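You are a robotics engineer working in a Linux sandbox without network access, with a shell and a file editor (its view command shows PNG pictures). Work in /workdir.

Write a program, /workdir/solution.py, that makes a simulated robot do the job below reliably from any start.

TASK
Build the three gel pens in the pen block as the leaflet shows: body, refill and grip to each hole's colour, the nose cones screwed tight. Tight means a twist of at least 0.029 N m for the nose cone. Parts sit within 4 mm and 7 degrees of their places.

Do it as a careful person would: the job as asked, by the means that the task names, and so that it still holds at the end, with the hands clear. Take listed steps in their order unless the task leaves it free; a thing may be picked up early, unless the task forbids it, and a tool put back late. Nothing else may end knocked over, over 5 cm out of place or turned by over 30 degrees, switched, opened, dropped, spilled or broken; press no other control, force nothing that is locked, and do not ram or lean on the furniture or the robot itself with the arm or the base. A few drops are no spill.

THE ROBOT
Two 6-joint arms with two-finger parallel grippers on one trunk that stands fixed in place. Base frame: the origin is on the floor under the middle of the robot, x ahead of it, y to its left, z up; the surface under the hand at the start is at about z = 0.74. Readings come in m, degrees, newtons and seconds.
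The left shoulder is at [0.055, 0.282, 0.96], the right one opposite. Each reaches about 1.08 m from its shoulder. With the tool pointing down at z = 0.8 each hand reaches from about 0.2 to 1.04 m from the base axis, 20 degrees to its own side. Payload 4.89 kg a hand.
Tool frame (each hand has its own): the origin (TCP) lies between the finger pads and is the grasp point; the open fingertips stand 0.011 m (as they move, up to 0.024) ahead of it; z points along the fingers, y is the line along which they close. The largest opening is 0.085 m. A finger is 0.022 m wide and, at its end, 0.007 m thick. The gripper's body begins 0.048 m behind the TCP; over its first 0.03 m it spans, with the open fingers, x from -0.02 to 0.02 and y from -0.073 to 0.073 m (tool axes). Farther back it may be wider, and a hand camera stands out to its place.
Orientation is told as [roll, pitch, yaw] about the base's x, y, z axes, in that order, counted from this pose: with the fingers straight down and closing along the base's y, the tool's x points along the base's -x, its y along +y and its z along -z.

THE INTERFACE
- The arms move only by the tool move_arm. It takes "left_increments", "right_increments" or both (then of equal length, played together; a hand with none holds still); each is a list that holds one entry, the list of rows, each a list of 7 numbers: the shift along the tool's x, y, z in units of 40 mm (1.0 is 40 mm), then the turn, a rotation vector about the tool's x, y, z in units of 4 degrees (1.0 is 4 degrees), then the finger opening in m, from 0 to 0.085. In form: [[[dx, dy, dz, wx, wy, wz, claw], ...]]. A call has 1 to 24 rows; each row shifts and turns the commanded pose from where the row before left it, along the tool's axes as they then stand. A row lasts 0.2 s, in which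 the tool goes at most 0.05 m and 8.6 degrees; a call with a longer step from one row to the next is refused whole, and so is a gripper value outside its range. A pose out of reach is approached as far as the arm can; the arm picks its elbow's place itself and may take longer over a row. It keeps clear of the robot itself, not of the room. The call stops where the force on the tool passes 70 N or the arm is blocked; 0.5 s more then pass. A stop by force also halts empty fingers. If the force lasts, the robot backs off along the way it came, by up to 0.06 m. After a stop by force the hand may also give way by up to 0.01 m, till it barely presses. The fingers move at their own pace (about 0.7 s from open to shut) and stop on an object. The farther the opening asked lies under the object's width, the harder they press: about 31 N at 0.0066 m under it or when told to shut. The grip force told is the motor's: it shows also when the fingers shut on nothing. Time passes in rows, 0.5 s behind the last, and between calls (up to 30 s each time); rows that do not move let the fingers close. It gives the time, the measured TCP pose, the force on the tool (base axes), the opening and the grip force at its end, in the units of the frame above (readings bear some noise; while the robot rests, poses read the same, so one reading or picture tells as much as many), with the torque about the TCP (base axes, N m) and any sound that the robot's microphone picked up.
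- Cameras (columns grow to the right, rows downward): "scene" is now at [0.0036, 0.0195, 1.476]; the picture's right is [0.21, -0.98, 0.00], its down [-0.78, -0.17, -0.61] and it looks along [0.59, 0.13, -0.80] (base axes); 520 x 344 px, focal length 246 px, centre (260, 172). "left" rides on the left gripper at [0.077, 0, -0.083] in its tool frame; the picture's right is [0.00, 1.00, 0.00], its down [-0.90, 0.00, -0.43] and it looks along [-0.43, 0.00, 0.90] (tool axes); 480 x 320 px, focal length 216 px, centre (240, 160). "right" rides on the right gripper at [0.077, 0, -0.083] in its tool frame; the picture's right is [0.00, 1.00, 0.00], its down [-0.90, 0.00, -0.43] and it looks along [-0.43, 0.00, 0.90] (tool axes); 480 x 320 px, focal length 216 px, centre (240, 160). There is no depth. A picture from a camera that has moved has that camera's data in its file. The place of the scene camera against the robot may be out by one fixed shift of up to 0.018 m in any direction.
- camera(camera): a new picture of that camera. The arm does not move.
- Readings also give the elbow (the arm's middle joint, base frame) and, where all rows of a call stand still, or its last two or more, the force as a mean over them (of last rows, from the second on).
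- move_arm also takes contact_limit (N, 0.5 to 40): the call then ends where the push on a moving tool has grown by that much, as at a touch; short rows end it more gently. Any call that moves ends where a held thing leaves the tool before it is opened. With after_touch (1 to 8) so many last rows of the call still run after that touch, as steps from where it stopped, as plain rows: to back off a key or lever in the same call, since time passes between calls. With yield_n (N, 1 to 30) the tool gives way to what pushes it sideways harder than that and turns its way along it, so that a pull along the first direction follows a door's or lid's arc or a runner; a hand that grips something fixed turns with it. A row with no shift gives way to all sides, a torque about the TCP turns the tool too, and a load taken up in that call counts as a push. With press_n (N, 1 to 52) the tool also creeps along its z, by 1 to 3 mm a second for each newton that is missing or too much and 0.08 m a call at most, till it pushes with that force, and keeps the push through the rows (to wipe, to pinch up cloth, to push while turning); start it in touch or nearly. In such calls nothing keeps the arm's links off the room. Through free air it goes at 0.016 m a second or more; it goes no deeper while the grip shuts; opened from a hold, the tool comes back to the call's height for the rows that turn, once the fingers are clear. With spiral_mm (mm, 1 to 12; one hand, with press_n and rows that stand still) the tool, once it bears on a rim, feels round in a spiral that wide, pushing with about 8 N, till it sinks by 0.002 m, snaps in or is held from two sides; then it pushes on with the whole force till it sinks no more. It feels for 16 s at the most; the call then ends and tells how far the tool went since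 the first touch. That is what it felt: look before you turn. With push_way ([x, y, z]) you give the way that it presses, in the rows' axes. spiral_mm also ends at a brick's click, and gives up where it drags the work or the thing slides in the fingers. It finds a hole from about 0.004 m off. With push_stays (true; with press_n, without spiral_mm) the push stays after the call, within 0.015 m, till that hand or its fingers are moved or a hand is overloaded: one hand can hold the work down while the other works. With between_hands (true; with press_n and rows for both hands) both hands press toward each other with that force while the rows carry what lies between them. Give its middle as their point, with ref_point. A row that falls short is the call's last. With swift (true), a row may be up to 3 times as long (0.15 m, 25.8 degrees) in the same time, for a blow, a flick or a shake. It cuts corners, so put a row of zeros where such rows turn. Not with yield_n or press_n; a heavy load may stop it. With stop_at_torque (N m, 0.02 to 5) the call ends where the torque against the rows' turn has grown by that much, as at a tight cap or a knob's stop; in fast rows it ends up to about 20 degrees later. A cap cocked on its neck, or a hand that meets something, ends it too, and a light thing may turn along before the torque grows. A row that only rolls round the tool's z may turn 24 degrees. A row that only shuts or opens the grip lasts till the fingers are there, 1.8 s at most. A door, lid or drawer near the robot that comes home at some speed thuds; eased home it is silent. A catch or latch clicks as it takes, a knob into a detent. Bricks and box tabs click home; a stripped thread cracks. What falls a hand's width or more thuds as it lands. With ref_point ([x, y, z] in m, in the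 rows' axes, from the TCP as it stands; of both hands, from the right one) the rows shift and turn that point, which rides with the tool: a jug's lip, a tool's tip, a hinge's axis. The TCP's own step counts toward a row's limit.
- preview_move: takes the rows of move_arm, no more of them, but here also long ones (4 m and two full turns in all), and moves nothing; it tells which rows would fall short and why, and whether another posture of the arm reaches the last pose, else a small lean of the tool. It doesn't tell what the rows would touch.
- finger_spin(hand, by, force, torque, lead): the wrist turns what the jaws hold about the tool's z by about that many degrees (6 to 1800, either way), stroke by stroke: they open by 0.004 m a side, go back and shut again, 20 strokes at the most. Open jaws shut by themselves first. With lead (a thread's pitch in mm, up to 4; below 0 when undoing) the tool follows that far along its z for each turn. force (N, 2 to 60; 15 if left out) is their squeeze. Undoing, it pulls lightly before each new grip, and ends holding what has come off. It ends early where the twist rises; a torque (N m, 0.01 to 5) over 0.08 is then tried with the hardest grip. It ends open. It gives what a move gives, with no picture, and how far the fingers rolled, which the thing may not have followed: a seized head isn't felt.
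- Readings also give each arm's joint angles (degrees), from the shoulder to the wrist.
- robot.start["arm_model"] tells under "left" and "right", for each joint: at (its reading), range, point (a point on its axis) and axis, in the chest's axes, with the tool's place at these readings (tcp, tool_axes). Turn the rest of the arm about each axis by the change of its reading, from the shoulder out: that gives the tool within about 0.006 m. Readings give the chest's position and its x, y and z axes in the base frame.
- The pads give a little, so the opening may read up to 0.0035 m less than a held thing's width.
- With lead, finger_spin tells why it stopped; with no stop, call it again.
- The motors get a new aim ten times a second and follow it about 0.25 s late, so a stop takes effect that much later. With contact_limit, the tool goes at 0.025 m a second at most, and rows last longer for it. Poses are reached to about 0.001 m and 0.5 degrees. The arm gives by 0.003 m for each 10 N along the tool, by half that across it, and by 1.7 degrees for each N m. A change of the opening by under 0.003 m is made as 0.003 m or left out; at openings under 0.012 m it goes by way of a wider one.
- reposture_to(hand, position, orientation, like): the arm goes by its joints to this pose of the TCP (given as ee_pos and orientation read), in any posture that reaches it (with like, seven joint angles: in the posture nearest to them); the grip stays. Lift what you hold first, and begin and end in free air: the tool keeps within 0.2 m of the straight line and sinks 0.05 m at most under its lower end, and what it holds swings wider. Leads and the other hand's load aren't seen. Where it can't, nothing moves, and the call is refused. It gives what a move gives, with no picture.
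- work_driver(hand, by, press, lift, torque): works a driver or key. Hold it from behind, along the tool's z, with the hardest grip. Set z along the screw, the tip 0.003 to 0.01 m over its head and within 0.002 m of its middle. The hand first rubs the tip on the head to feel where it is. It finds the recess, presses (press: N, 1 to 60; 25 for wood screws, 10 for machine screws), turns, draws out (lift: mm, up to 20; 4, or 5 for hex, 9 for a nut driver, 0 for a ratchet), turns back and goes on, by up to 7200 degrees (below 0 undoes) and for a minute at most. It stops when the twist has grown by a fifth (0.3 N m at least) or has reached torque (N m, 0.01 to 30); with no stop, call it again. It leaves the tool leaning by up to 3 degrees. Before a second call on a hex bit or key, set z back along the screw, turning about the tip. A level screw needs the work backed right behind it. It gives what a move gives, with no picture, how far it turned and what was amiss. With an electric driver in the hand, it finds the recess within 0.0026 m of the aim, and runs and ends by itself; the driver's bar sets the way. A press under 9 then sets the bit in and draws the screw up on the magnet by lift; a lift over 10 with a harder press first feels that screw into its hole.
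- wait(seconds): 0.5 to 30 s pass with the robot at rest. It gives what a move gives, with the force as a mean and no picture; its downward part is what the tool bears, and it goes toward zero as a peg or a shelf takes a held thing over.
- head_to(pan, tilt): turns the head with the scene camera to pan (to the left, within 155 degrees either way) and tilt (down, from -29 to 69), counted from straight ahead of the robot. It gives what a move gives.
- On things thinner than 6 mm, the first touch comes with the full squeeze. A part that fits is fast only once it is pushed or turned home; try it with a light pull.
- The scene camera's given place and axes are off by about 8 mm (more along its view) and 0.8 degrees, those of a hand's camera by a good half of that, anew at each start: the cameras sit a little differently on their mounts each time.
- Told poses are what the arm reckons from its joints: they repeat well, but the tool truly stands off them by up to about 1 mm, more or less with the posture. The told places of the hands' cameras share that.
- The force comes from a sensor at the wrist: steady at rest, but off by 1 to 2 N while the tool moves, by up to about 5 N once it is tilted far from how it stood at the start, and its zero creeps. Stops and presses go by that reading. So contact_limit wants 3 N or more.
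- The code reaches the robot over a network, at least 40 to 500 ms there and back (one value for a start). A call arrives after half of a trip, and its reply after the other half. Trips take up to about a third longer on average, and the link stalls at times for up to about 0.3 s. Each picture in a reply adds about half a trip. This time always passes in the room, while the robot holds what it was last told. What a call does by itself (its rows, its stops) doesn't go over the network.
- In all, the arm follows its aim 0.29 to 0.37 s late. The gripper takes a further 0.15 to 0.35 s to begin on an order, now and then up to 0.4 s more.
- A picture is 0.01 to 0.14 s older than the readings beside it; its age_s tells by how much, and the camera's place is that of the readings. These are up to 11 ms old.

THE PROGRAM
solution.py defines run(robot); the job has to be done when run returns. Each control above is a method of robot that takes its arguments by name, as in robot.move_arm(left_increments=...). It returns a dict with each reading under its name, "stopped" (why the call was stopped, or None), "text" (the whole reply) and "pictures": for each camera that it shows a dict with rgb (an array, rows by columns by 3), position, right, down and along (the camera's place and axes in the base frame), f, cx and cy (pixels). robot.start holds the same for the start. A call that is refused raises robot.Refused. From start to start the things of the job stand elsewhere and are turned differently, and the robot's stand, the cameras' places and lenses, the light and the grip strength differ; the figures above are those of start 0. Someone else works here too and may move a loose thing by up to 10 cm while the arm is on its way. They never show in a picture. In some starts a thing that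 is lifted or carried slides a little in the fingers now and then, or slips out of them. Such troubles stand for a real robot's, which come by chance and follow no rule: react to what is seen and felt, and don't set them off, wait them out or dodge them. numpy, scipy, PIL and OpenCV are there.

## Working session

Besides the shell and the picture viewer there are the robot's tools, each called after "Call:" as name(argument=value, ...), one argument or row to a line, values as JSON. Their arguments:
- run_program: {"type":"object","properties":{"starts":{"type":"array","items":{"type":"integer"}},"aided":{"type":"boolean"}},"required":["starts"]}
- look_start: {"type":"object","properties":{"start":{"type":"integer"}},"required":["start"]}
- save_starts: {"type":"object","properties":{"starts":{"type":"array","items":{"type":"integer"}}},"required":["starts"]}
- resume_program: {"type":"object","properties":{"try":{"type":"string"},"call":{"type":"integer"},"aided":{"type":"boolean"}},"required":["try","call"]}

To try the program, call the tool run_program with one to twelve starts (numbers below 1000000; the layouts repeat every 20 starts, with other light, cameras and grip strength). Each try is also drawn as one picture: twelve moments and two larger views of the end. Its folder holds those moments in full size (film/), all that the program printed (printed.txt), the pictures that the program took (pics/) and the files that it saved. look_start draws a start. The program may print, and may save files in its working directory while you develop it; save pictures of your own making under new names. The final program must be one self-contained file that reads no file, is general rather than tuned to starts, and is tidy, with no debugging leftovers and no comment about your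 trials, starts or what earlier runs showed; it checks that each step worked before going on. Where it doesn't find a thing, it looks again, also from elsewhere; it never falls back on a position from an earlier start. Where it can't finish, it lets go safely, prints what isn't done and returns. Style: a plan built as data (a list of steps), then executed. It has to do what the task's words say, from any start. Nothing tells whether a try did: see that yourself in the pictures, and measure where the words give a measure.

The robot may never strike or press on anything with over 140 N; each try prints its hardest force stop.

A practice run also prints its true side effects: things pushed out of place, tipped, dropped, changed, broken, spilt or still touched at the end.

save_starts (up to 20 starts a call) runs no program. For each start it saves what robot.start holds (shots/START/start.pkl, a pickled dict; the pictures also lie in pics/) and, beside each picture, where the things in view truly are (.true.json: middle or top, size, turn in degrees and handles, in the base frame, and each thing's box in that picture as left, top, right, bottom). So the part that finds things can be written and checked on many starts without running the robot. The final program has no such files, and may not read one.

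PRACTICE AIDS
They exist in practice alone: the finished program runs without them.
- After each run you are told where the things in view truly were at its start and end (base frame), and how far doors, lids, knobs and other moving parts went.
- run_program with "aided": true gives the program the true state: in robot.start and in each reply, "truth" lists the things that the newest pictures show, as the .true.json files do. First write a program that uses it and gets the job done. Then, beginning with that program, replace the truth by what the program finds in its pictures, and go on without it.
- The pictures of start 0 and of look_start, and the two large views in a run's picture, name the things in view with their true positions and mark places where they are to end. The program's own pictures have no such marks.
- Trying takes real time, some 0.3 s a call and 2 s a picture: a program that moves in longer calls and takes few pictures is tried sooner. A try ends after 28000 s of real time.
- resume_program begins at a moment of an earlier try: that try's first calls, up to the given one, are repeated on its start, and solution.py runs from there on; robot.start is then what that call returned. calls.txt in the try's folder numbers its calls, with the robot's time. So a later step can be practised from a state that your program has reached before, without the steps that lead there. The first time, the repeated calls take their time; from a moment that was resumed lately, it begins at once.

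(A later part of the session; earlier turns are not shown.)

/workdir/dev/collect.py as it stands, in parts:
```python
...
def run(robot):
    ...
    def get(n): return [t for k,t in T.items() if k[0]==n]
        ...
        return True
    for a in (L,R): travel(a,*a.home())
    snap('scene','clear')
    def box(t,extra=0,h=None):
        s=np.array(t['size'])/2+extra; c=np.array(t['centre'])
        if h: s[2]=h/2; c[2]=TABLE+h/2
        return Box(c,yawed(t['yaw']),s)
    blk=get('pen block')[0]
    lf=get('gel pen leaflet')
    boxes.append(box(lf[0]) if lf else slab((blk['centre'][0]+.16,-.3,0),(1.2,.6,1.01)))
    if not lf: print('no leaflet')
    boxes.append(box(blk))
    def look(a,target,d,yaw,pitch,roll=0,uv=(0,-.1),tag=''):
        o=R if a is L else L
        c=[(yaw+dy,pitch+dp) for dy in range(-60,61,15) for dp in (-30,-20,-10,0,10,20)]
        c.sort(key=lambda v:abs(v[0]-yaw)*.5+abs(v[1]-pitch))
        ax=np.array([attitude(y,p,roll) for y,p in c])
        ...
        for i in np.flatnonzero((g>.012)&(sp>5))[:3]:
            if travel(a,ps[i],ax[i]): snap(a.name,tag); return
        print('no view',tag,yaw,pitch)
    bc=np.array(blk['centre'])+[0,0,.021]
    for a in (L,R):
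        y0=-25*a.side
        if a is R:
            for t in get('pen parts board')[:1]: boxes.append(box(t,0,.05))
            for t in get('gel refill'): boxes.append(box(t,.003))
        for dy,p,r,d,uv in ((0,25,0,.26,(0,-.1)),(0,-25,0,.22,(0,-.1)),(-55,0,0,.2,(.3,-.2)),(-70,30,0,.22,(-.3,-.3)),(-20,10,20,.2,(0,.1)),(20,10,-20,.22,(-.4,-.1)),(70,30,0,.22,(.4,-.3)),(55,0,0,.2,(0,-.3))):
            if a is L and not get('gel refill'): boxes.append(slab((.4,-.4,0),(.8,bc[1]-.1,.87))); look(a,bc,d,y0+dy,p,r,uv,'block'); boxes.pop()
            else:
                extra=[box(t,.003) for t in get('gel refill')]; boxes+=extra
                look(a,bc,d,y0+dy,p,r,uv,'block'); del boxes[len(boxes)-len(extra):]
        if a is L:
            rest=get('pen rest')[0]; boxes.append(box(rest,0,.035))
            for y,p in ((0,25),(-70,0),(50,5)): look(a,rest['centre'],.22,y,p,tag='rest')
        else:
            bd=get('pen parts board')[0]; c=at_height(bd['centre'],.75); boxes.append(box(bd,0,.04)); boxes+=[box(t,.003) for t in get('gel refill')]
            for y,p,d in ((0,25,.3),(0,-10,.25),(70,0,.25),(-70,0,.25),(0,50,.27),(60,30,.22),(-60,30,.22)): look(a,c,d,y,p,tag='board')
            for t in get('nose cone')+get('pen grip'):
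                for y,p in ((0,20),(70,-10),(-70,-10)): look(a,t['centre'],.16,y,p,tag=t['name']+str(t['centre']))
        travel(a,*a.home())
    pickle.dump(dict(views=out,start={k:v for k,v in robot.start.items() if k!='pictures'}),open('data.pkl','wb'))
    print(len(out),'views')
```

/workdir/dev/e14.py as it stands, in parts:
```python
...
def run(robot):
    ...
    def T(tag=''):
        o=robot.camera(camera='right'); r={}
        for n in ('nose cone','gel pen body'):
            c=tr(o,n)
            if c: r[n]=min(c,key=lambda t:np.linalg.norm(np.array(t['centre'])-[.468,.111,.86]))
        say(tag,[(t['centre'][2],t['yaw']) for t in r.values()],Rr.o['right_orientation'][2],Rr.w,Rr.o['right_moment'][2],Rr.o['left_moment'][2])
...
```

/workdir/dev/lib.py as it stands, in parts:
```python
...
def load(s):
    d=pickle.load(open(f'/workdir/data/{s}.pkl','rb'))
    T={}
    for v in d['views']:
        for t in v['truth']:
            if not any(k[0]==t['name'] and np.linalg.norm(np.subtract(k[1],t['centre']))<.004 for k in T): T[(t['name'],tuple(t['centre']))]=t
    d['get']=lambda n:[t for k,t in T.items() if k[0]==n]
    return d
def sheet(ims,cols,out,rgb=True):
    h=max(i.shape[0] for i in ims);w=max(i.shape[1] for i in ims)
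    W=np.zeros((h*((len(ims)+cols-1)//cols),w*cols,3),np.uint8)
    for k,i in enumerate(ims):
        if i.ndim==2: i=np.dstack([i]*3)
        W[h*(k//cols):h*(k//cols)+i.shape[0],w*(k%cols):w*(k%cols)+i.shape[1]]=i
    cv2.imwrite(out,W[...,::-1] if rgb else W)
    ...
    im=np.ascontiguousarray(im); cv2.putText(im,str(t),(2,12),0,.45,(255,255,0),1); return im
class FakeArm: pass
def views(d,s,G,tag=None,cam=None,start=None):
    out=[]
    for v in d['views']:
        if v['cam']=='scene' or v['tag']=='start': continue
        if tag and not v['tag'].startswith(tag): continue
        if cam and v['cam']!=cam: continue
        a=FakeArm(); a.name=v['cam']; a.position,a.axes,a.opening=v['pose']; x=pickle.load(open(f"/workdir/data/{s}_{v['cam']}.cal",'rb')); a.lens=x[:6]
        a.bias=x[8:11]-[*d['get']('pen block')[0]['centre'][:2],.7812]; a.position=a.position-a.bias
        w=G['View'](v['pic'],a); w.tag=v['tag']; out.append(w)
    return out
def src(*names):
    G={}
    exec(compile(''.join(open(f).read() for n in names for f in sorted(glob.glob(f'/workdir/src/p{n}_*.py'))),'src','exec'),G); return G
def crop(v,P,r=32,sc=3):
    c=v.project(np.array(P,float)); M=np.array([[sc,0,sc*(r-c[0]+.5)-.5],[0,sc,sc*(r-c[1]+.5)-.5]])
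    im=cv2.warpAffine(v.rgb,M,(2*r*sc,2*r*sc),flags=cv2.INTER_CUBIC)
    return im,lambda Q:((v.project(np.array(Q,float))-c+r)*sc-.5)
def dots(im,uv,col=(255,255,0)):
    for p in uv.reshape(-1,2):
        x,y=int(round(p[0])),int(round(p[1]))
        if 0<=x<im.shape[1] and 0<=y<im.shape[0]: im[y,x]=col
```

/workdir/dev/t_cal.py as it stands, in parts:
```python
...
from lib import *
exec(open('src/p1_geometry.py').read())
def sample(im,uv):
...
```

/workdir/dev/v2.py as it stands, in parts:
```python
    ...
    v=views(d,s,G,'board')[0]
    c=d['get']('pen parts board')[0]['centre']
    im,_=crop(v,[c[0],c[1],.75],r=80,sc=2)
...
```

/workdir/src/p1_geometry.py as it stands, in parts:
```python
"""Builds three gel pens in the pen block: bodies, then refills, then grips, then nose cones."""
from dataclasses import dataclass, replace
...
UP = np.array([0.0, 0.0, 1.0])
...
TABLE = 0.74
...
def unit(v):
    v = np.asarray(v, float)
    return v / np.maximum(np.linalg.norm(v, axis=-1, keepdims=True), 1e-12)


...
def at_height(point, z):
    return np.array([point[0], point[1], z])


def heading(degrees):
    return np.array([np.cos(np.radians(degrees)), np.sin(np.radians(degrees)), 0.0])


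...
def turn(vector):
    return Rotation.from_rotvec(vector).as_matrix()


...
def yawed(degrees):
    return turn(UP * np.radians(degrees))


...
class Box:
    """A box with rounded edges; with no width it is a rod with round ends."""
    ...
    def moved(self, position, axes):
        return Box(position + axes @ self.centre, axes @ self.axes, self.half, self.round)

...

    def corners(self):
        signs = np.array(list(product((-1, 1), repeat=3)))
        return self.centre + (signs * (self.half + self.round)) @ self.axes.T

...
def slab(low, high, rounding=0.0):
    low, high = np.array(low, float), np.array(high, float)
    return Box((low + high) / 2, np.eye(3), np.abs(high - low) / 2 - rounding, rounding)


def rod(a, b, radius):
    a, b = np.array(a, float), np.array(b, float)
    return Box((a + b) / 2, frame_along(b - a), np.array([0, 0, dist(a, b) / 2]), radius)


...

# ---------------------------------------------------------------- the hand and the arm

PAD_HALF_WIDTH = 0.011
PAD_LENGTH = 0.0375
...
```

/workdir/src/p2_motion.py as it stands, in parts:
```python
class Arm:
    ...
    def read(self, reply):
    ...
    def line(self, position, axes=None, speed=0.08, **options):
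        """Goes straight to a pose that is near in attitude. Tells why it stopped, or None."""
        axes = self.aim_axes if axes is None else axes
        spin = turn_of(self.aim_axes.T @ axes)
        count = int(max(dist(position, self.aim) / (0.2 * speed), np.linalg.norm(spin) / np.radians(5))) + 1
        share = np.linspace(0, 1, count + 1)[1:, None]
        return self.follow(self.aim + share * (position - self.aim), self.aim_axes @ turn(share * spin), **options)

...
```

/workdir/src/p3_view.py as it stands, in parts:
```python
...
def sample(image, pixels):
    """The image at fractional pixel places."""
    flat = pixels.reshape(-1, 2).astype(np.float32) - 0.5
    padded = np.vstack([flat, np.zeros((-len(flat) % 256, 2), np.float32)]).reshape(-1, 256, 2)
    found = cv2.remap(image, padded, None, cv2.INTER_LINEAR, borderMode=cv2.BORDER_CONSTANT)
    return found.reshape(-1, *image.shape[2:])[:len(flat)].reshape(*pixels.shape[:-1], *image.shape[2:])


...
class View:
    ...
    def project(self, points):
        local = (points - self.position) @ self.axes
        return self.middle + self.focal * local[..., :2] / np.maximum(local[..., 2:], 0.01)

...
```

View /workdir/view/a.png

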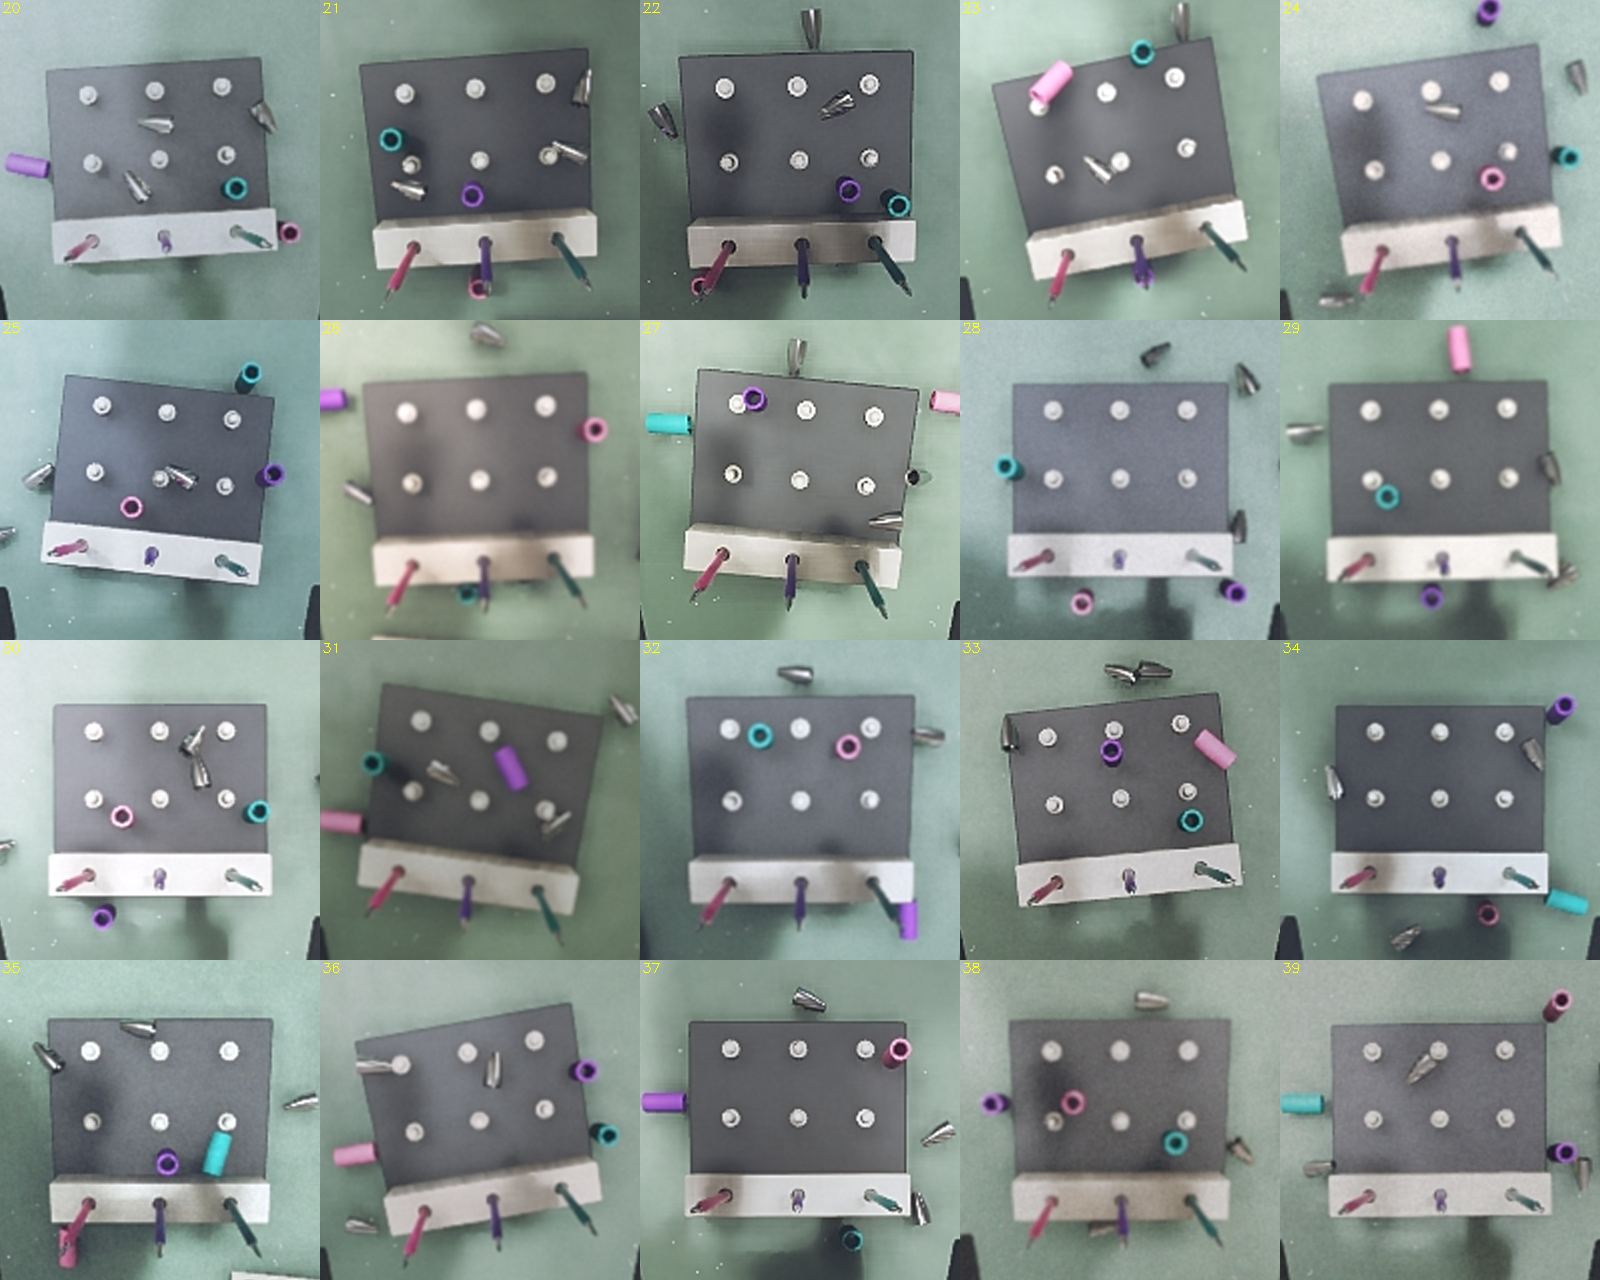

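```bash
cd /workdir; cat > dev/v3.py <<'E'
import sys; sys.path.insert(0,'dev')
from lib import *
from collections import Counter
G=src(1,3); globals().update(G)
P={}
def add(k,v,pts,mat):
    uv=v.project(np.array(pts,float).reshape(-1,3))
    ok=(uv[:,0]>2)&(uv[:,0]<478)&(uv[:,1]>2)&(uv[:,1]<230)
    if not ok.any(): return
    f=np.dstack([v.rosy,v.bluish,v.light]).astype(np.float32)
    P.setdefault(k,[]).append(np.median(sample(f,uv[ok]),0)-mat)
for s in range(20,40):
    d=load(s)
    print(s,{n:len(d['get'](n)) for n in ('pen block','pen rest','pen parts board','gel pen body','gel refill','pen grip','nose cone','gel pen leaflet') if len(d['get'](n)) not in ((3,) if n in ('gel pen body','gel refill','pen grip','nose cone') else (1,))},end=' ')
    for cam in ('left','right'):
        vs=views(d,s,G,None,cam)
        g=np.array([[x,y,.74] for x in np.arange(.3,.75,.01) for y in np.arange(-.3,.5,.01)])
        v=vs[0]; uv=v.project(g); ok=(uv[:,0]>2)&(uv[:,0]<478)&(uv[:,1]>2)&(uv[:,1]<230)
        mat=np.median(sample(np.dstack([v.rosy,v.bluish,v.light]).astype(np.float32),uv[ok]),0)
        P.setdefault('abs',[]).append(mat)
        for v in vs:
            def loc(t,pts): return np.array([*t['centre'][:2],0])+np.array(pts)@yawed(t['yaw']).T
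            b=d['get']('pen block')[0]
            if v.tag=='block':
                add('wood',v,loc(b,[[x,y,.781] for x in (-.07,-.03,.03,.07) for y in (-.028,.028)]),mat)
                for x in (-.055,0,.055): add('ring',v,loc(b,[[x+.013*np.cos(a),.013*np.sin(a),.781] for a in range(7)]),mat)
                for y in (-.1,.1): add('mat',v,loc(b,[[0,y,.74]]),mat)
            if v.tag=='rest':
                for t in d['get']('gel pen body'): add('body',v,t['centre'],mat)
            if v.tag=='board':
                t=d['get']('pen parts board')[0]
                add('plate',v,loc(t,[[x,y,.75] for x in (-.022,.022) for y in (-.05,-.02,0)]),mat)
                add('bar',v,loc(t,[[x,.049,.78] for x in (-.022,.022,.06,-.06)]),mat)
                for t in d['get']('gel refill'): add('refill',v,np.add(t['centre'],[0,0,.01]),mat)
            if v.tag.startswith('pen grip'): add('grip',v,np.array(eval(v.tag[8:]))+np.random.randn(9,3)*.002,mat)
print()
im=np.full((900,1500,3),255,np.uint8)
col=dict(wood=(200,180,0),ring=(255,128,0),mat=(0,160,0),body=(255,0,0),plate=(0,0,0),bar=(150,150,150),refill=(255,0,255),grip=(0,0,255))
for k,c in col.items():
    a=np.array(P[k])
    for p in a: cv2.circle(im,(int(750+p[0]*450),int(620-p[1]*450)),2,c,-1)
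    print(k,np.percentile(a,[1,10,50,90,99],axis=0).T.round(2).tolist())
print(np.percentile(P['abs'],[0,10,50,90,100],axis=0).T.round(2).tolist())
for t in np.arange(-1.5,1.6,.25):
    cv2.line(im,(int(750+t*450),0),(int(750+t*450),900),(220,220,220)); cv2.line(im,(0,int(620-t*450)),(1500,int(620-t*450)),(220,220,220)); cv2.putText(im,f'{t:.2f}',(int(750+t*450),890),0,.4,(0,0,0)); cv2.putText(im,f'{t:.2f}',(0,int(620-t*450)),0,.4,(0,0,0))
cv2.imwrite('view/a.png',im[...,::-1])
E
python dev/v3.py
```

```text
20 {} 21 {} 22 {} 23 {} 24 {} 25 {} 26 {} 27 {} 28 {} 29 {} 30 {} 31 {} 32 {} 33 {} 34 {} 35 {} 36 {} 37 {} 38 {} 39 {} 
wood [[0.09, 0.12, 0.17, 0.29, 0.33], [-0.35, -0.26, -0.14, -0.05, -0.01], [-0.43, -0.18, 0.26, 0.4, 0.55]]
ring [[-0.79, -0.65, 0.4, 0.75, 0.92], [0.05, 0.08, 0.38, 0.75, 0.88], [-0.74, -0.54, 0.01, 0.26, 0.4]]
mat [[-0.07, -0.04, -0.01, 0.01, 0.04], [-0.08, -0.04, -0.0, 0.02, 0.1], [-0.74, -0.47, 0.07, 0.23, 0.31]]
body [[-0.41, -0.27, 0.27, 0.51, 0.59], [0.03, 0.07, 0.23, 0.51, 0.69], [-0.65, -0.48, 0.02, 0.34, 0.47]]
plate [[0.06, 0.07, 0.09, 0.11, 0.12], [0.07, 0.09, 0.11, 0.15, 0.18], [-0.76, -0.54, -0.23, -0.07, 0.04]]
bar [[0.09, 0.1, 0.11, 0.14, 0.17], [0.01, 0.03, 0.06, 0.08, 0.11], [0.06, 0.22, 0.42, 0.6, 0.7]]
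refill [[-0.58, -0.44, 0.26, 0.79, 0.89], [0.03, 0.06, 0.33, 0.58, 0.73], [-0.74, -0.59, -0.33, -0.05, 0.19]]
grip [[-0.8, -0.47, 0.3, 0.62, 0.68], [0.01, 0.06, 0.27, 0.62, 0.81], [-0.98, -0.77, -0.49, -0.04, 0.31]]
[[-0.19, -0.14, -0.1, -0.07, -0.05], [-0.13, -0.08, -0.05, -0.01, 0.04], [4.77, 4.9, 5.12, 5.27, 5.53]]
```

View /workdir/view/a.png

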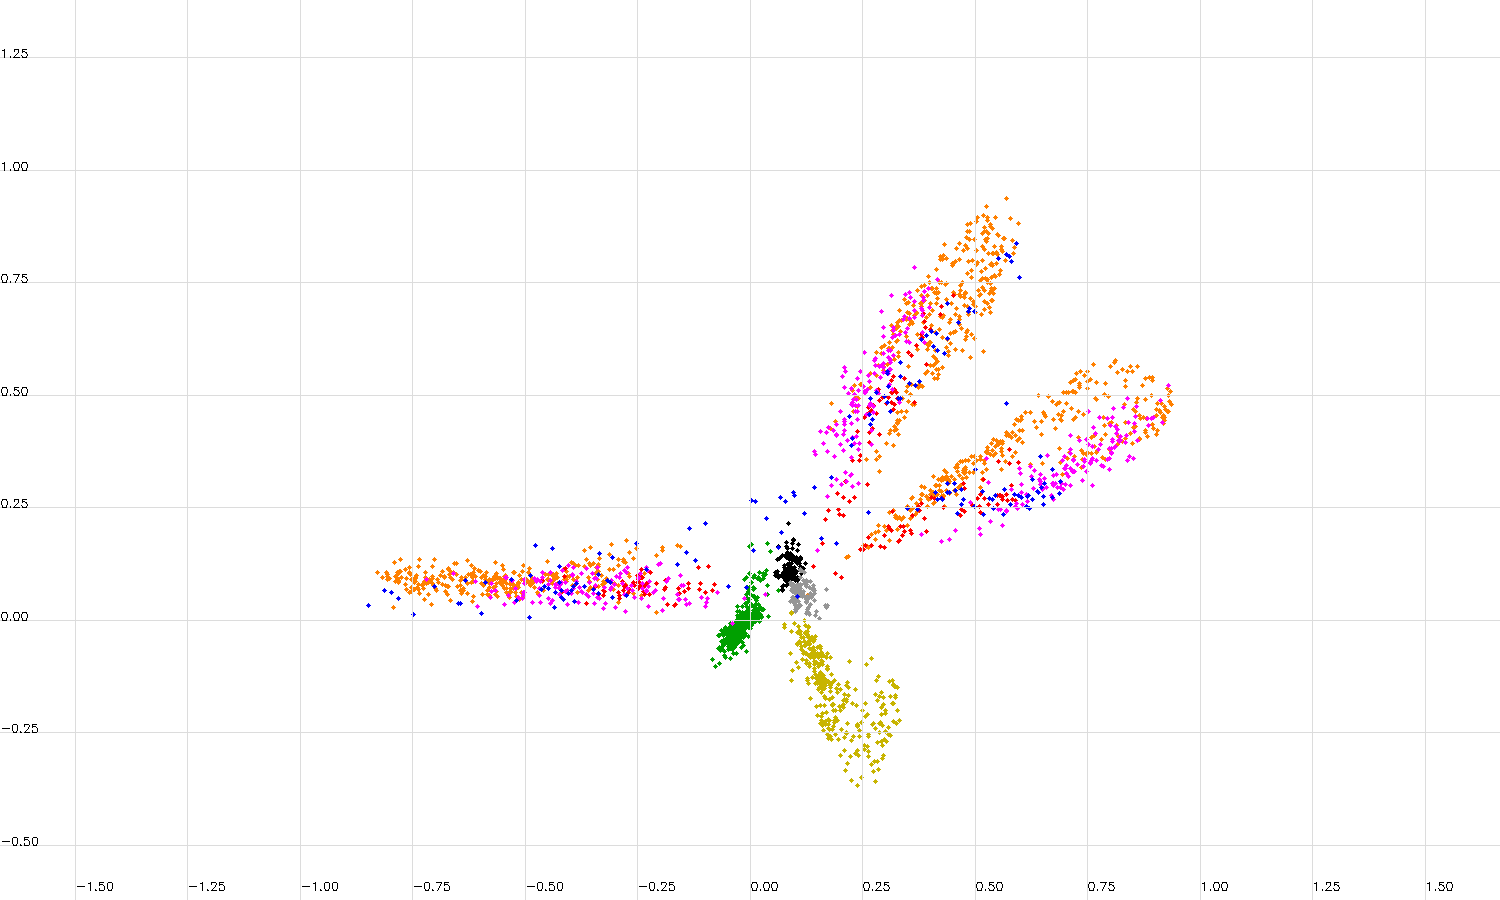

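```bash
cd /workdir; cat > dev/v4.py <<'E'
import sys; sys.path.insert(0,'dev')
from lib import *
G=src(1,3); globals().update(G)
ims=[]
for s in (20,26,30):
    d=load(s); t=d['get']('gel pen leaflet')[0]; print(t)
    b=Box(np.array(t['centre']),yawed(t['yaw']),np.array(t['size'])/2)
    vs=views(d,s,G)
    def vis(v):
        uv=v.project(b.corners()); return ((uv[:,0]>0)&(uv[:,0]<480)&(uv[:,1]>0)&(uv[:,1]<320)).sum()
    vs.sort(key=vis,reverse=True)
    for v in vs[:3]:
        im=v.rgb.copy(); C=b.corners()
        for i,j in combinations(range(8),2):
            if bin(i^j).count('1')==1: dots(im,v.project(C[i]+np.linspace(0,1,80)[:,None]*(C[j]-C[i])))
        ims.append(im)
sheet(ims,3,'view/a.png')
E
python dev/v4.py
```

```text
{'name': 'gel pen leaflet', 'centre': [0.78, 0.237, 0.873], 'size': [0.42, 0.193, 0.265], 'yaw': -101.0, 'tilt': 0, 'foot_top_z': [0.74, 1.005]}
{'name': 'gel pen leaflet', 'centre': [0.785, 0.059, 0.873], 'size': [0.42, 0.193, 0.265], 'yaw': -96.0, 'tilt': 0, 'foot_top_z': [0.74, 1.005]}
{'name': 'gel pen leaflet', 'centre': [0.782, 0.228, 0.873], 'size': [0.42, 0.193, 0.265], 'yaw': -98.0, 'tilt': 0, 'foot_top_z': [0.74, 1.005]}
```

View /workdir/view/a.png

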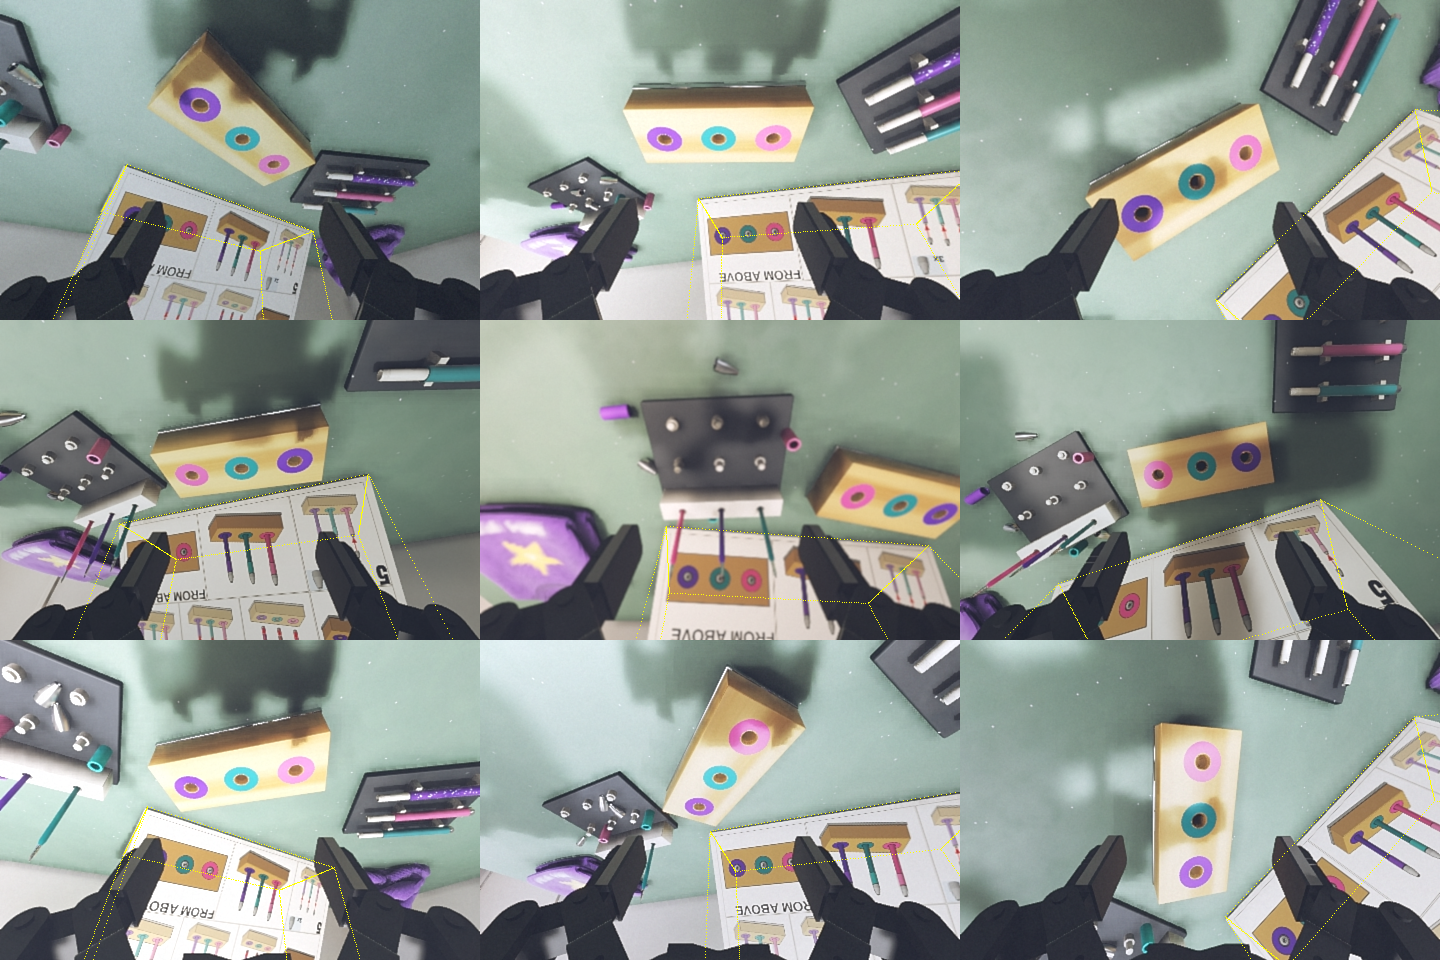

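```bash
cd /workdir; python - <<'E'
import re
s=open('src/p1_geometry.py').read()
s=s.replace('''    def corners(self):''','''    def hides(self, points, eye):
        """Whether the box stands between each point and the eye."""
        local = (points - self.centre) @ self.axes
        way = (eye - self.centre) @ self.axes - local + 1e-9
        middle, span = -local / way, (self.half + self.round - 0.0007) / np.abs(way)
        return (middle + span).min(-1) > np.maximum((middle - span).max(-1), 0)

    def corners(self):''')
s=s.replace('''

# ---------------------------------------------------------------- the hand and the arm''','''

def climb(score, start, spread, rounds=12, crowd=100):
    """Cross-entropy search for the best of `score`, which rates many rows at once."""
    dice = np.random.default_rng(0)
    middle, shape = np.array(start, float), np.diag(spread)
    for _ in range(rounds):
        tries = middle + dice.standard_normal((crowd, len(middle))) @ shape.T
        tries[0] = middle
        best = tries[np.argsort(-score(tries))[:crowd // 7]]
        scatter = (best - middle).T @ (best - middle) / len(best)
        middle, shape = best.mean(0), np.linalg.cholesky(0.75 * scatter + 0.25 * shape @ shape.T)
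    return middle, float(score(middle[None])[0])


# ---------------------------------------------------------------- the hand and the arm''')
open('src/p1_geometry.py','w').write(s)
E
cat > src/p3_view.py <<'E'


# ---------------------------------------------------------------- pictures

COLOURS = ("pink", "teal", "purple")
HUES = {"pink": (22, 22, 0.22), "purple": (66, 22, 0.22), "teal": (176, 24, 0.25),
        "wood": (-68, 36, 0.14), "mat": (-140, 42, 0.10)}
MAT_TINT = np.array([-0.09, -0.08])


def sample(image, pixels):
    """The image at fractional pixel places; not a number outside it."""
    flat = pixels.reshape(-1, 2).astype(np.float32) - 0.5
    padded = np.vstack([flat, np.zeros((-len(flat) % 256, 2), np.float32)]).reshape(-1, 256, 2)
    found = cv2.remap(image, padded, None, cv2.INTER_LINEAR, borderMode=cv2.BORDER_CONSTANT, borderValue=(np.nan,) * 4)
    return found.reshape(-1, *image.shape[2:])[:len(flat)].reshape(*pixels.shape[:-1], *image.shape[2:])


def blur(image, sigma):
    return cv2.GaussianBlur(np.float32(image), (0, 0), sigma)


def ramp(value, low, high):
    return np.clip((value - low) / (high - low), 0, 1)


def lattice(xs, ys, z):
    return np.array([[x, y, z] for x in xs for y in ys], float)


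def circle(count):
    angles = np.linspace(0, 2 * np.pi, count, endpoint=False)
    return np.column_stack([np.cos(angles), np.sin(angles), np.zeros(count)])


class Eye:
    """A camera: how it is off on its mount, and what grey looks like in it."""

    def __init__(self, name, arm=None):
        self.name, self.arm, self.lens, self.grey = name, arm, np.zeros(6), None


class View:
    """A picture with its camera. In its maps, what the robot hides is not a number."""

    def __init__(self, picture, eye, robot_boxes=()):
        self.eye = eye
        self.told = np.array(picture["position"], float)
        self.told_axes = Rotation.from_matrix(
            np.column_stack([picture["right"], picture["down"], picture["along"]])).as_matrix()
        self.focal, self.middle = float(picture["f"]), np.array([picture["cx"], picture["cy"]], float)
        self.settle()
        rgb = np.asarray(picture["rgb"])
        self.size = rgb.shape[:2]
        self.blind = np.where(self.cover(robot_boxes, 3), np.nan, 0).astype(np.float32)
        tone = np.log(blur(rgb, 0.6) + 25)
        smooth = np.log(blur(rgb, 0.9) + 12)
        tint = smooth[..., [0, 2]] - smooth[..., 1:2] + self.blind[..., None]
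        if eye.grey is None:
            table = lattice(np.arange(0.35, 0.7, 0.01), np.arange(-0.4, 0.5, 0.01), TABLE)
            eye.grey = np.nanmedian(sample(np.ascontiguousarray(tint), self.project(table)), 0) - MAT_TINT
        self.tint = np.float32(tint - eye.grey)
        self.maps = {"tone": tone + self.blind[..., None], "light": tone.mean(2) + self.blind,
                     "yellow": self.tint[..., 0] / 2 - self.tint[..., 1]}
        strength = np.hypot(self.tint[..., 0], self.tint[..., 1])
        hue = np.degrees(np.arctan2(self.tint[..., 1], self.tint[..., 0]))
        for name, (middle, width, full) in HUES.items():
            off = np.abs((hue - middle + 180) % 360 - 180)
            self.maps[name] = np.float32(ramp(strength, full / 4, full) * ramp(off, width + 4, width - 8))
        self.maps["vivid"] = sum(self.maps[name] for name in COLOURS)

    def settle(self, lens=None):
        """Puts the camera where it truly sits on its mount."""
        bias = np.zeros(3) if self.eye.arm is None else self.eye.arm.bias
        lens = self.eye.lens if lens is None else lens
        self.position, self.axes = self.told - bias + self.told_axes @ lens[:3], self.told_axes @ turn(lens[3:])

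    def project(self, points):
        local = (points - self.position) @ self.axes
        return self.middle + self.focal * local[..., :2] / np.maximum(local[..., 2:], 0.01)

    def at(self, name, points):
        return sample(self.maps[name], self.project(points))

    def cover(self, boxes, margin=0):
        """The pixels that the boxes take up."""
        mask = np.zeros(self.size, np.uint8)
        for box in boxes:
            corners = box.corners()
            if ((corners - self.position) @ self.axes[:, 2]).max() > 0.01:
                cv2.fillConvexPoly(mask, cv2.convexHull(np.int32(8 * (self.project(corners) - 0.5))), 1, shift=3)
        return cv2.dilate(mask, np.ones((2 * margin + 1,) * 2, np.uint8)) > 0

    def mark_odd(self, plates, clutter):
        """Maps what differs from the bare mat or plate around it."""
        tops = [replace(box, centre=box.centre + box.half[2] * UP, half=box.half * (1, 1, 0)) for box in plates]
        ground = np.uint8(1 + self.cover(plates) + self.cover(tops)) * ~self.cover(clutter) * ~np.isnan(self.blind)
        looks = np.nan_to_num(np.dstack([0.55 * self.maps["light"], self.tint]))
        reach = 0.011 * self.focal / (self.position[2] - TABLE)
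        odd = np.full(self.size, np.nan, np.float32)
        for label in (1, 2, 3):
            inside = cv2.erode(np.uint8(ground == label), np.ones((4, 4), np.uint8), anchor=(2, 2)) > 0
            inside = cv2.erode(np.uint8(inside), np.ones((2, 2), np.uint8), anchor=(0, 0)) > 0
            weight = np.float32(inside)
            for _ in range(3):
                small = cv2.resize(np.dstack([looks * weight[..., None], weight]), None, fx=0.25, fy=0.25,
                                   interpolation=cv2.INTER_AREA)
                usual = cv2.resize(blur(small, reach / 4), self.size[::-1])
                off = np.linalg.norm(looks - usual[..., :3] / (usual[..., 3:] + 1e-6), axis=2)
                weight = np.float32(inside / (1 + (off / 0.05) ** 4))
            odd[inside] = ramp(off, 0.025, 0.11)[inside]
        self.maps["odd"], self.maps["bare"] = odd, self.maps["tone"] + 0 * odd[..., None]


# ---------------------------------------------------------------- the things that stand on the table

BLOCK_TOP, RING_RADIUS, HOLE_PITCH = 0.7811, 0.01763, 0.055
PLATE_TOP, ROW_PITCH = 0.75, 0.045
ROW = np.array([-ROW_PITCH, 0, ROW_PITCH])
LEAFLET_LEAN, LEAFLET_HALF = np.array([0.134, 0, 0.265]), 0.21


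class Stand:
    """A thing that stands flat on the table, with its pose as x, y and yaw in radians."""
    half, top, yaws = None, PLATE_TOP, range(0, 360, 12)
    rim_cues = (("mat", 1.0), ("light", 1.0))

    def __init__(self):
        self.pose = None

    def local_boxes(self):
        return [slab((-self.half[0], -self.half[1], TABLE), (*self.half, self.top))]

    def boxes(self):
        return [box.moved(at_height(self.pose, 0), turn(self.pose[2] * UP)) for box in self.local_boxes()]

    def place(self, local, poses=None):
        poses = self.pose if poses is None else poses
        return local @ np.swapaxes(turn(poses[..., 2:] * UP), -1, -2) + (poses * (1, 1, 0))[..., None, :]

    def middle(self):
        return at_height(self.pose, self.top)

    def cues(self, margin):
        """Rows of a map, points where it is high, points where it is low, and a weight."""
        raise NotImplementedError

    def score(self, views, poses, margin):
        total = np.zeros(len(poses))
        pairs = [(name, self.place(high, poses), self.place(low, poses), weight)
                 for name, high, low, weight in self.cues(margin)]
        if self.half is not None:
            out = np.repeat(np.round(circle(4)), 8, 0)
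            edge = (out + np.cross(UP, out) * np.tile(np.linspace(-0.85, 0.85, 8), 4)[:, None]) * (*self.half, 0)
            outer, inner = self.place(edge + margin * out, poses), self.place(edge - margin * out, poses)
        for view in views:
            rim = []
            if self.half is not None:
                facing = ((view.position - outer) * (outer - inner)).sum(-1, keepdims=True) > 0
                level = np.where(facing, TABLE, self.top) * UP
                rim = [(name, outer + level, inner + level, weight) for name, weight in self.rim_cues]
            for name, high, low, weight in pairs + rim:
                step = np.nan_to_num(view.at(name, high) - view.at(name, low))
                total += weight * np.tanh(step * (3 if name == "light" else 1)).mean(1)
        return total / len(views)

    def search(self, views, spots):
        """Tries every yaw at each spot and takes the best."""
        poses = np.array([[x, y, np.radians(yaw)] for x, y, _ in spots for yaw in self.yaws])
        scores = np.concatenate([self.score(views, chunk, 0.009) for chunk in np.array_split(poses, len(poses) // 2000 + 1)])
        self.pose = poses[np.argmax(scores)]
        return self.refine(views)

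    def refine(self, views):
        for margin in (0.007, 0.003):
            self.pose, score = climb(lambda poses: self.score(views, poses, margin), self.pose,
                                     (margin / 2, margin / 2, margin * 8), rounds=7, crowd=60)
        return score


def dot_cue(name, spots, margin, radius, drop):
    """Small things that stand out from the plate around them."""
    ring = circle(4) @ yawed(45)
    high = spots[:, None] + ring * max(radius - margin, 0)
    low = spots[:, None] + ring * (radius + margin + drop / 2) - drop * UP
    return name, high.reshape(-1, 3), low.reshape(-1, 3), 1.0


class Block(Stand):
    half, top, yaws = (0.086, 0.0385), BLOCK_TOP, range(0, 180, 12)
    rim_cues = (("mat", 0.5), ("wood", -0.5))
    spots = lattice((-HOLE_PITCH, 0, HOLE_PITCH), (0,), BLOCK_TOP)

    def cues(self, margin):
        inner = (self.spots[:, None] + circle(12) * max(RING_RADIUS - margin, 0.012)).reshape(-1, 3)
        outer = (self.spots[:, None] + circle(12) * (RING_RADIUS + margin)).reshape(-1, 3)
        return [("vivid", inner, outer, 1.0), ("wood", outer, inner, 1.0)]

    def holes(self, views):
        """The middle of each colour's hole."""
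        rings = self.place((self.spots[:, None] + circle(12) * 0.013).reshape(-1, 3)).reshape(3, -1, 3)
        shares = {name: sum(np.nan_to_num(view.at(name, rings)).sum(1) for view in views) for name in COLOURS}
        order = max(permutations(COLOURS), key=lambda names: sum(shares[name][i] for i, name in enumerate(names)))
        return dict(zip(order, self.place(self.spots)))

    def fit_rings(self, views, calibrate=False):
        """Fits the pose to the rings' edges, and with `calibrate` the camera's mount too. Tells the misfit in pixels."""
        outline = (self.spots[:, None] + circle(48) * RING_RADIUS).reshape(-1, 3)
        eye = views[0].eye
        first = np.concatenate([self.pose, [0.0], eye.lens] if calibrate else [self.pose, [0.0]])
        leeway = np.array([1, 1, 1, 0.02 if calibrate else 0.0003] + [0.004] * 3 + [0.008] * 3)[:len(first)]

        def pixels(view, x):
            view.settle(x[4:] if calibrate else None)
            return view.project(self.place(outline, x[:3]) + x[3] * UP).reshape(3, -1, 2)

        def misfit(x):
            rows = [((pixels(view, x) - edge) * out).sum(-1)[good] for view, (edge, out, good) in zip(views, seen)]
            return np.concatenate(rows + [2 * (x - first) / leeway])

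        x = first
        for reach in (10, 5, 3) if calibrate else (4, 3):
            steps, seen = np.arange(-reach, reach + 0.1, 0.25), []
            for view in views:
                ring = pixels(view, x)
                out = unit((np.roll(ring, -1, 1) - np.roll(ring, 1, 1))[..., ::-1] * (1, -1))
                out *= np.sign((out * (ring - ring.mean(1, keepdims=True))).sum(-1, keepdims=True))
                line, across = ring[..., None, :] + out[..., None, :] * steps[:, None], out[..., None, :]
                rise = np.nan_to_num(sample(view.maps["yellow"], line + across) - sample(view.maps["yellow"], line - across))
                weight = np.maximum(rise - 0.6 * rise.max(-1, keepdims=True), 0) + 1e-9
                edge = ring + out * (weight @ steps / weight.sum(-1))[..., None]
                seen.append((edge, out, (rise.max(-1) > 0.07) & (sample(view.maps["wood"], edge + 3 * out) > 0.2)))
            x = optimize.least_squares(misfit, x, loss="soft_l1", f_scale=0.5, x_scale=0.002).x
        errors = np.abs(misfit(x)[:-len(x)])
        self.pose = x[:3]
        if calibrate:
            eye.lens = x[4:]
            eye.arm.bias = eye.arm.bias + x[3] * UP
        for view in views:
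            view.settle()
        return float(np.median(errors)) if len(errors) > 40 else np.inf


class Board(Stand):
    half = (0.075, 0.0675)
    pegs = np.vstack([lattice(ROW, (-0.048,), 0.762), lattice(ROW, (0.0,), 0.767)])
    sockets = lattice(ROW, (0.049,), 0.753)

    def local_boxes(self):
        boxes = super().local_boxes() + [slab((-0.0685, 0.036, PLATE_TOP), (0.0685, 0.062, 0.78))]
        for peg in self.pegs:
            boxes += [rod(at_height(peg, PLATE_TOP), at_height(peg, PLATE_TOP + 0.002), 0.0064),
                      rod(at_height(peg, PLATE_TOP), peg - 0.003 * UP, 0.0046)]
        return boxes

    def cues(self, margin):
        xs = np.linspace(-0.06, 0.06, 8)
        return [dot_cue("light", self.pegs * (1, 1, 0) + 0.756 * UP, margin, 0.006, 0.002),
                ("light", lattice(xs, (0.04, 0.058), 0.78), lattice(xs, (0.015, -0.024), PLATE_TOP), 1.0),
                ("mat", lattice(xs, (0.062 + margin,), 0.78), lattice(xs, (0.062 - margin,), 0.78), 0.5)]


class Rest(Stand):
    half = (0.08, 0.0675)
    posts = lattice((-0.047, 0.022), np.concatenate([ROW - 0.009, ROW + 0.009]), 0.764)
    cradles = lattice((0.0,), ROW, 0.766)

    def local_boxes(self):
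        return super().local_boxes() + [slab((x - 0.004, y - 0.012, PLATE_TOP), (x + 0.004, y + 0.012, 0.764))
                                        for x in (-0.047, 0.022) for y in ROW]

    def cues(self, margin):
        xs, lanes = np.linspace(-0.04, 0.015, 5), (-0.0225, 0.0225, 0.0225)
        return [("vivid", lattice(xs, ROW, 0.766), lattice(xs, lanes, 0.755), 1.0),
                ("light", lattice((0.045, 0.06), ROW, 0.766), lattice((0.045, 0.06), lanes, 0.755), 0.7),
                ("light", self.posts, self.posts + (0.006 + margin, 0, -0.006), 0.3)]


class Leaflet(Stand):
    """Its pose is the middle of its foot; it leans back along its x."""
    top, yaws = TABLE, range(-48, 49, 6)

    def local_boxes(self):
        sheet = rod(TABLE * UP, TABLE * UP + LEAFLET_LEAN, 0.004)
        return [replace(sheet, half=sheet.half + (0, LEAFLET_HALF, 0)),
                slab((0.1, -LEAFLET_HALF, TABLE), (0.2, LEAFLET_HALF, 0.9))]

    def cues(self, margin):
        foot, slope = lattice((0,), np.linspace(-0.2, 0.2, 20), TABLE), unit(LEAFLET_LEAN) * margin
        sides = np.array([(0, y, TABLE) + share * LEAFLET_LEAN for y in (-LEAFLET_HALF, LEAFLET_HALF)
                          for share in np.linspace(0.05, 0.95, 10)])
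        out, before = np.sign(sides) * (0, margin, 0), foot - (margin, 0, 0)
        return [("mat", before, foot + slope, 1.0), ("light", foot + slope, before, 1.0),
                ("light", sides - out, sides + out, 1.0),
                ("light", foot + LEAFLET_LEAN - slope, foot + LEAFLET_LEAN + slope, 0.3)]
E
python - <<'E'
s=open('/workdir/dev/lib.py').read()
i=s.index('class FakeArm'); j=s.index('def src(')
s=s[:i]+'''class FakeArm: pass
def views(d,s,G,tag=None,cam=None,cal=True):
    out=[]; eyes=d.setdefault('eyes',{})
    for v in d['views']:
        c=v['cam']
        if v['tag']=='start' and c=='scene': continue
        if c not in eyes:
            a=None
            if c!='scene':
                a=FakeArm(); a.bias=np.zeros(3)
            eyes[c]=G['Eye'](c,a)
            if a and cal:
                x=pickle.load(open(f"/workdir/data/{s}_{c}.cal",'rb')); eyes[c].lens=x[:6]
                a.bias=x[8:11]-[*d['get']('pen block')[0]['centre'][:2],.7812]
        elif (tag and not v['tag'].startswith(tag)) or (cam and c!=cam): continue
        boxes=[]
        if c!='scene':
            st=d['start']; o=st[c+'_orientation']
            p,ax,op=v.get('pose') or (np.array(st[c+'_ee_pos']),G['attitude'](o[2],o[1],o[0]),.085)
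            boxes=[b.moved(p-eyes[c].arm.bias,ax) for b,_ in G['hand_shape'](op)[4:]+G['hand_shape'](0)[1:2]]
        w=G['View'](v['pic'],eyes[c],boxes); w.tag=v['tag']; w.rgb=np.array(v['pic']['rgb'],np.uint8)
        if (tag and not v['tag'].startswith(tag)) or (cam and c!=cam) or (not tag and (c=='scene' or v['tag']=='start')): continue
        out.append(w)
    return out
'''+s[j:]
open('/workdir/dev/lib.py','w').write(s)
E
cat > dev/t_stand.py <<'E'
import sys; sys.path.insert(0,'dev')
from lib import *
G=src(1,3); globals().update(G)
np.set_printoptions(precision=1,suppress=True,linewidth=200)
names={Block:'pen block',Board:'pen parts board',Rest:'pen rest',Leaflet:'gel pen leaflet'}
for s in range(20,40):
    d=load(s); v=views(d,s,G,'clear'); line=f'{s}'
    t0=time.time()
    for K,n in names.items():
        k=K(); t=d['get'](n)[0]; c=np.array(t['centre'][:2]); yaw=t['yaw']
        if K is Leaflet: yaw+=90; c=c-heading(yaw)[:2]*.0965
        spots=lattice(np.arange(.35,.95,.012),np.arange(-.5,.7,.012),k.top)
        spots=spots[v[0].at('mat',spots+(.015*UP if K is Leaflet else 0))<.5]
        sc=k.search(v,spots); m=180 if K is Block else 360
        line+=f' | {K.__name__} {sc:.2f} {(k.pose[:2]-c)*1000} {(np.degrees(k.pose[2])-yaw+m/2)%m-m/2:.0f}'
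    print(line,round(time.time()-t0,1))
E
python dev/t_stand.py
```

```text
20 | Block 0.85 [30.9 59.4] 1 | Board 2.69 [11.9  3.2] -0 | Rest 1.95 [12.3 11.4] -1 | Leaflet 1.89 [12.   5.1] 1 4.1
21 | Block 0.59 [52.9 48.8] -4 | Board 2.48 [22.   4.2] -0 | Rest 1.53 [14.6  6.1] 1 | Leaflet 1.67 [19.1  5. ] 1 4.8
22 | Block 0.73 [ 36.6 -34.4] -3 | Board 2.72 [8.8 7.2] -0 | Rest 1.78 [10.6 20.8] -0 | Leaflet 1.40 [16.9  4.2] -1 4.0
23 | Block 0.73 [-54.3  -2.9] -0 | Board 2.75 [-0.  -0.8] -1 | Rest 1.98 [1.4 4.7] 1 | Leaflet 1.95 [2.1 1.6] 0 3.6
24 | Block 0.69 [-47.5  -7.1] -0 | Board 2.56 [ 6.3 -6.7] -0 | Rest 1.91 [12.7 -4.8] -4 | Leaflet 1.50 [ 8.5 -6.3] 0 3.6
25 | Block 0.83 [-28.7  30.4] 1 | Board 2.75 [  6.3 -15.2] -0 | Rest 2.34 [ 8.5 -5.7] -0 | Leaflet 1.79 [  9.4 -13.4] 0 4.0
26 | Block 0.66 [27.1 53.4] -1 | Board 2.64 [10.  -4.8] -1 | Rest 2.30 [10.8  4.7] -0 | Leaflet 1.42 [14.3  2.5] -0 4.3
27 | Block 0.74 [-29.8 -52.6] -3 | Board 2.68 [  5.6 -14.3] -0 | Rest 2.20 [  6.  -10.8] -1 | Leaflet 1.63 [  9.7 -14. ] 1 2.5
28 | Block 0.70 [42.9 30.9] -0 | Board 2.61 [  7.1 -13.7] 0 | Rest 1.98 [11.3 -3.3] -3 | Leaflet 1.38 [  8.9 -10.2] 1 2.9
29 | Block 0.66 [71.9  1.9] 3 | Board 2.69 [ 20.5 -17.2] -1 | Rest 1.70 [16.7 -6.8] 1 | Leaflet 1.41 [21.8 -6.9] 1 3.2
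30 | Block 0.88 [-38.6  38.9] 1 | Board 2.73 [-3.6 -5.5] 0 | Rest 2.01 [-4.7 -1.8] -0 | Leaflet 1.74 [-2.9 -6.9] 1 4.5
31 | Block 0.60 [-53.9 -16.3] 1 | Board 2.76 [-4.8 -9.6] -2 | Rest 2.18 [ 0.6 -9.9] -0 | Leaflet 1.66 [ -7.  -10.6] 0 4.6
32 | Block 0.95 [52.7  2.1] -0 | Board 3.04 [ 4.1 -1.5] 0 | Rest 1.92 [-2.2  0.3] -179 | Leaflet 2.09 [0.1 1.4] 1 4.0
33 | Block 0.76 [44.6 -3.4] -0 | Board 2.63 [-5.2 -7.6] 0 | Rest 2.39 [-10.4  -8.8] 0 | Leaflet 1.75 [-8.3 -5.8] 1 3.5
34 | Block 0.64 [-44.3  56.9] 2 | Board 2.75 [-2.5 17. ] 1 | Rest 1.51 [-4.9 25. ] 1 | Leaflet 1.38 [-3.4 19.5] 1 4.2
35 | Block 0.72 [-1.6 46.6] 0 | Board 2.61 [-0.7 -7.2] -1 | Rest 1.80 [12.  -6.2] -3 | Leaflet 1.66 [  4.7 -10.1] -2 3.7
36 | Block 0.79 [-41.7   8.2] -0 | Board 2.56 [10.5  0.3] -0 | Rest 1.81 [23.2  8.6] -2 | Leaflet 1.65 [15.9  4.6] -2 4.0
37 | Block 0.71 [76.6 17.9] 2 | Board 2.53 [19.3 -4.1] -0 | Rest 1.93 [27.  12.5] -1 | Leaflet 1.39 [35.6 -1.8] -0 4.1
38 | Block 0.61 [-30.7  56.9] 2 | Board 2.60 [14.5 20.4] 1 | Rest 2.47 [10.1 24.2] 0 | Leaflet 1.23 [19.5 24.2] 1 4.0
39 | Block 0.91 [-9.9 52.5] 1 | Board 2.77 [-0.8 -5.4] 0 | Rest 2.42 [-5.7  0.8] 0 | Leaflet 1.66 [0.9 1. ] 1 3.9
```

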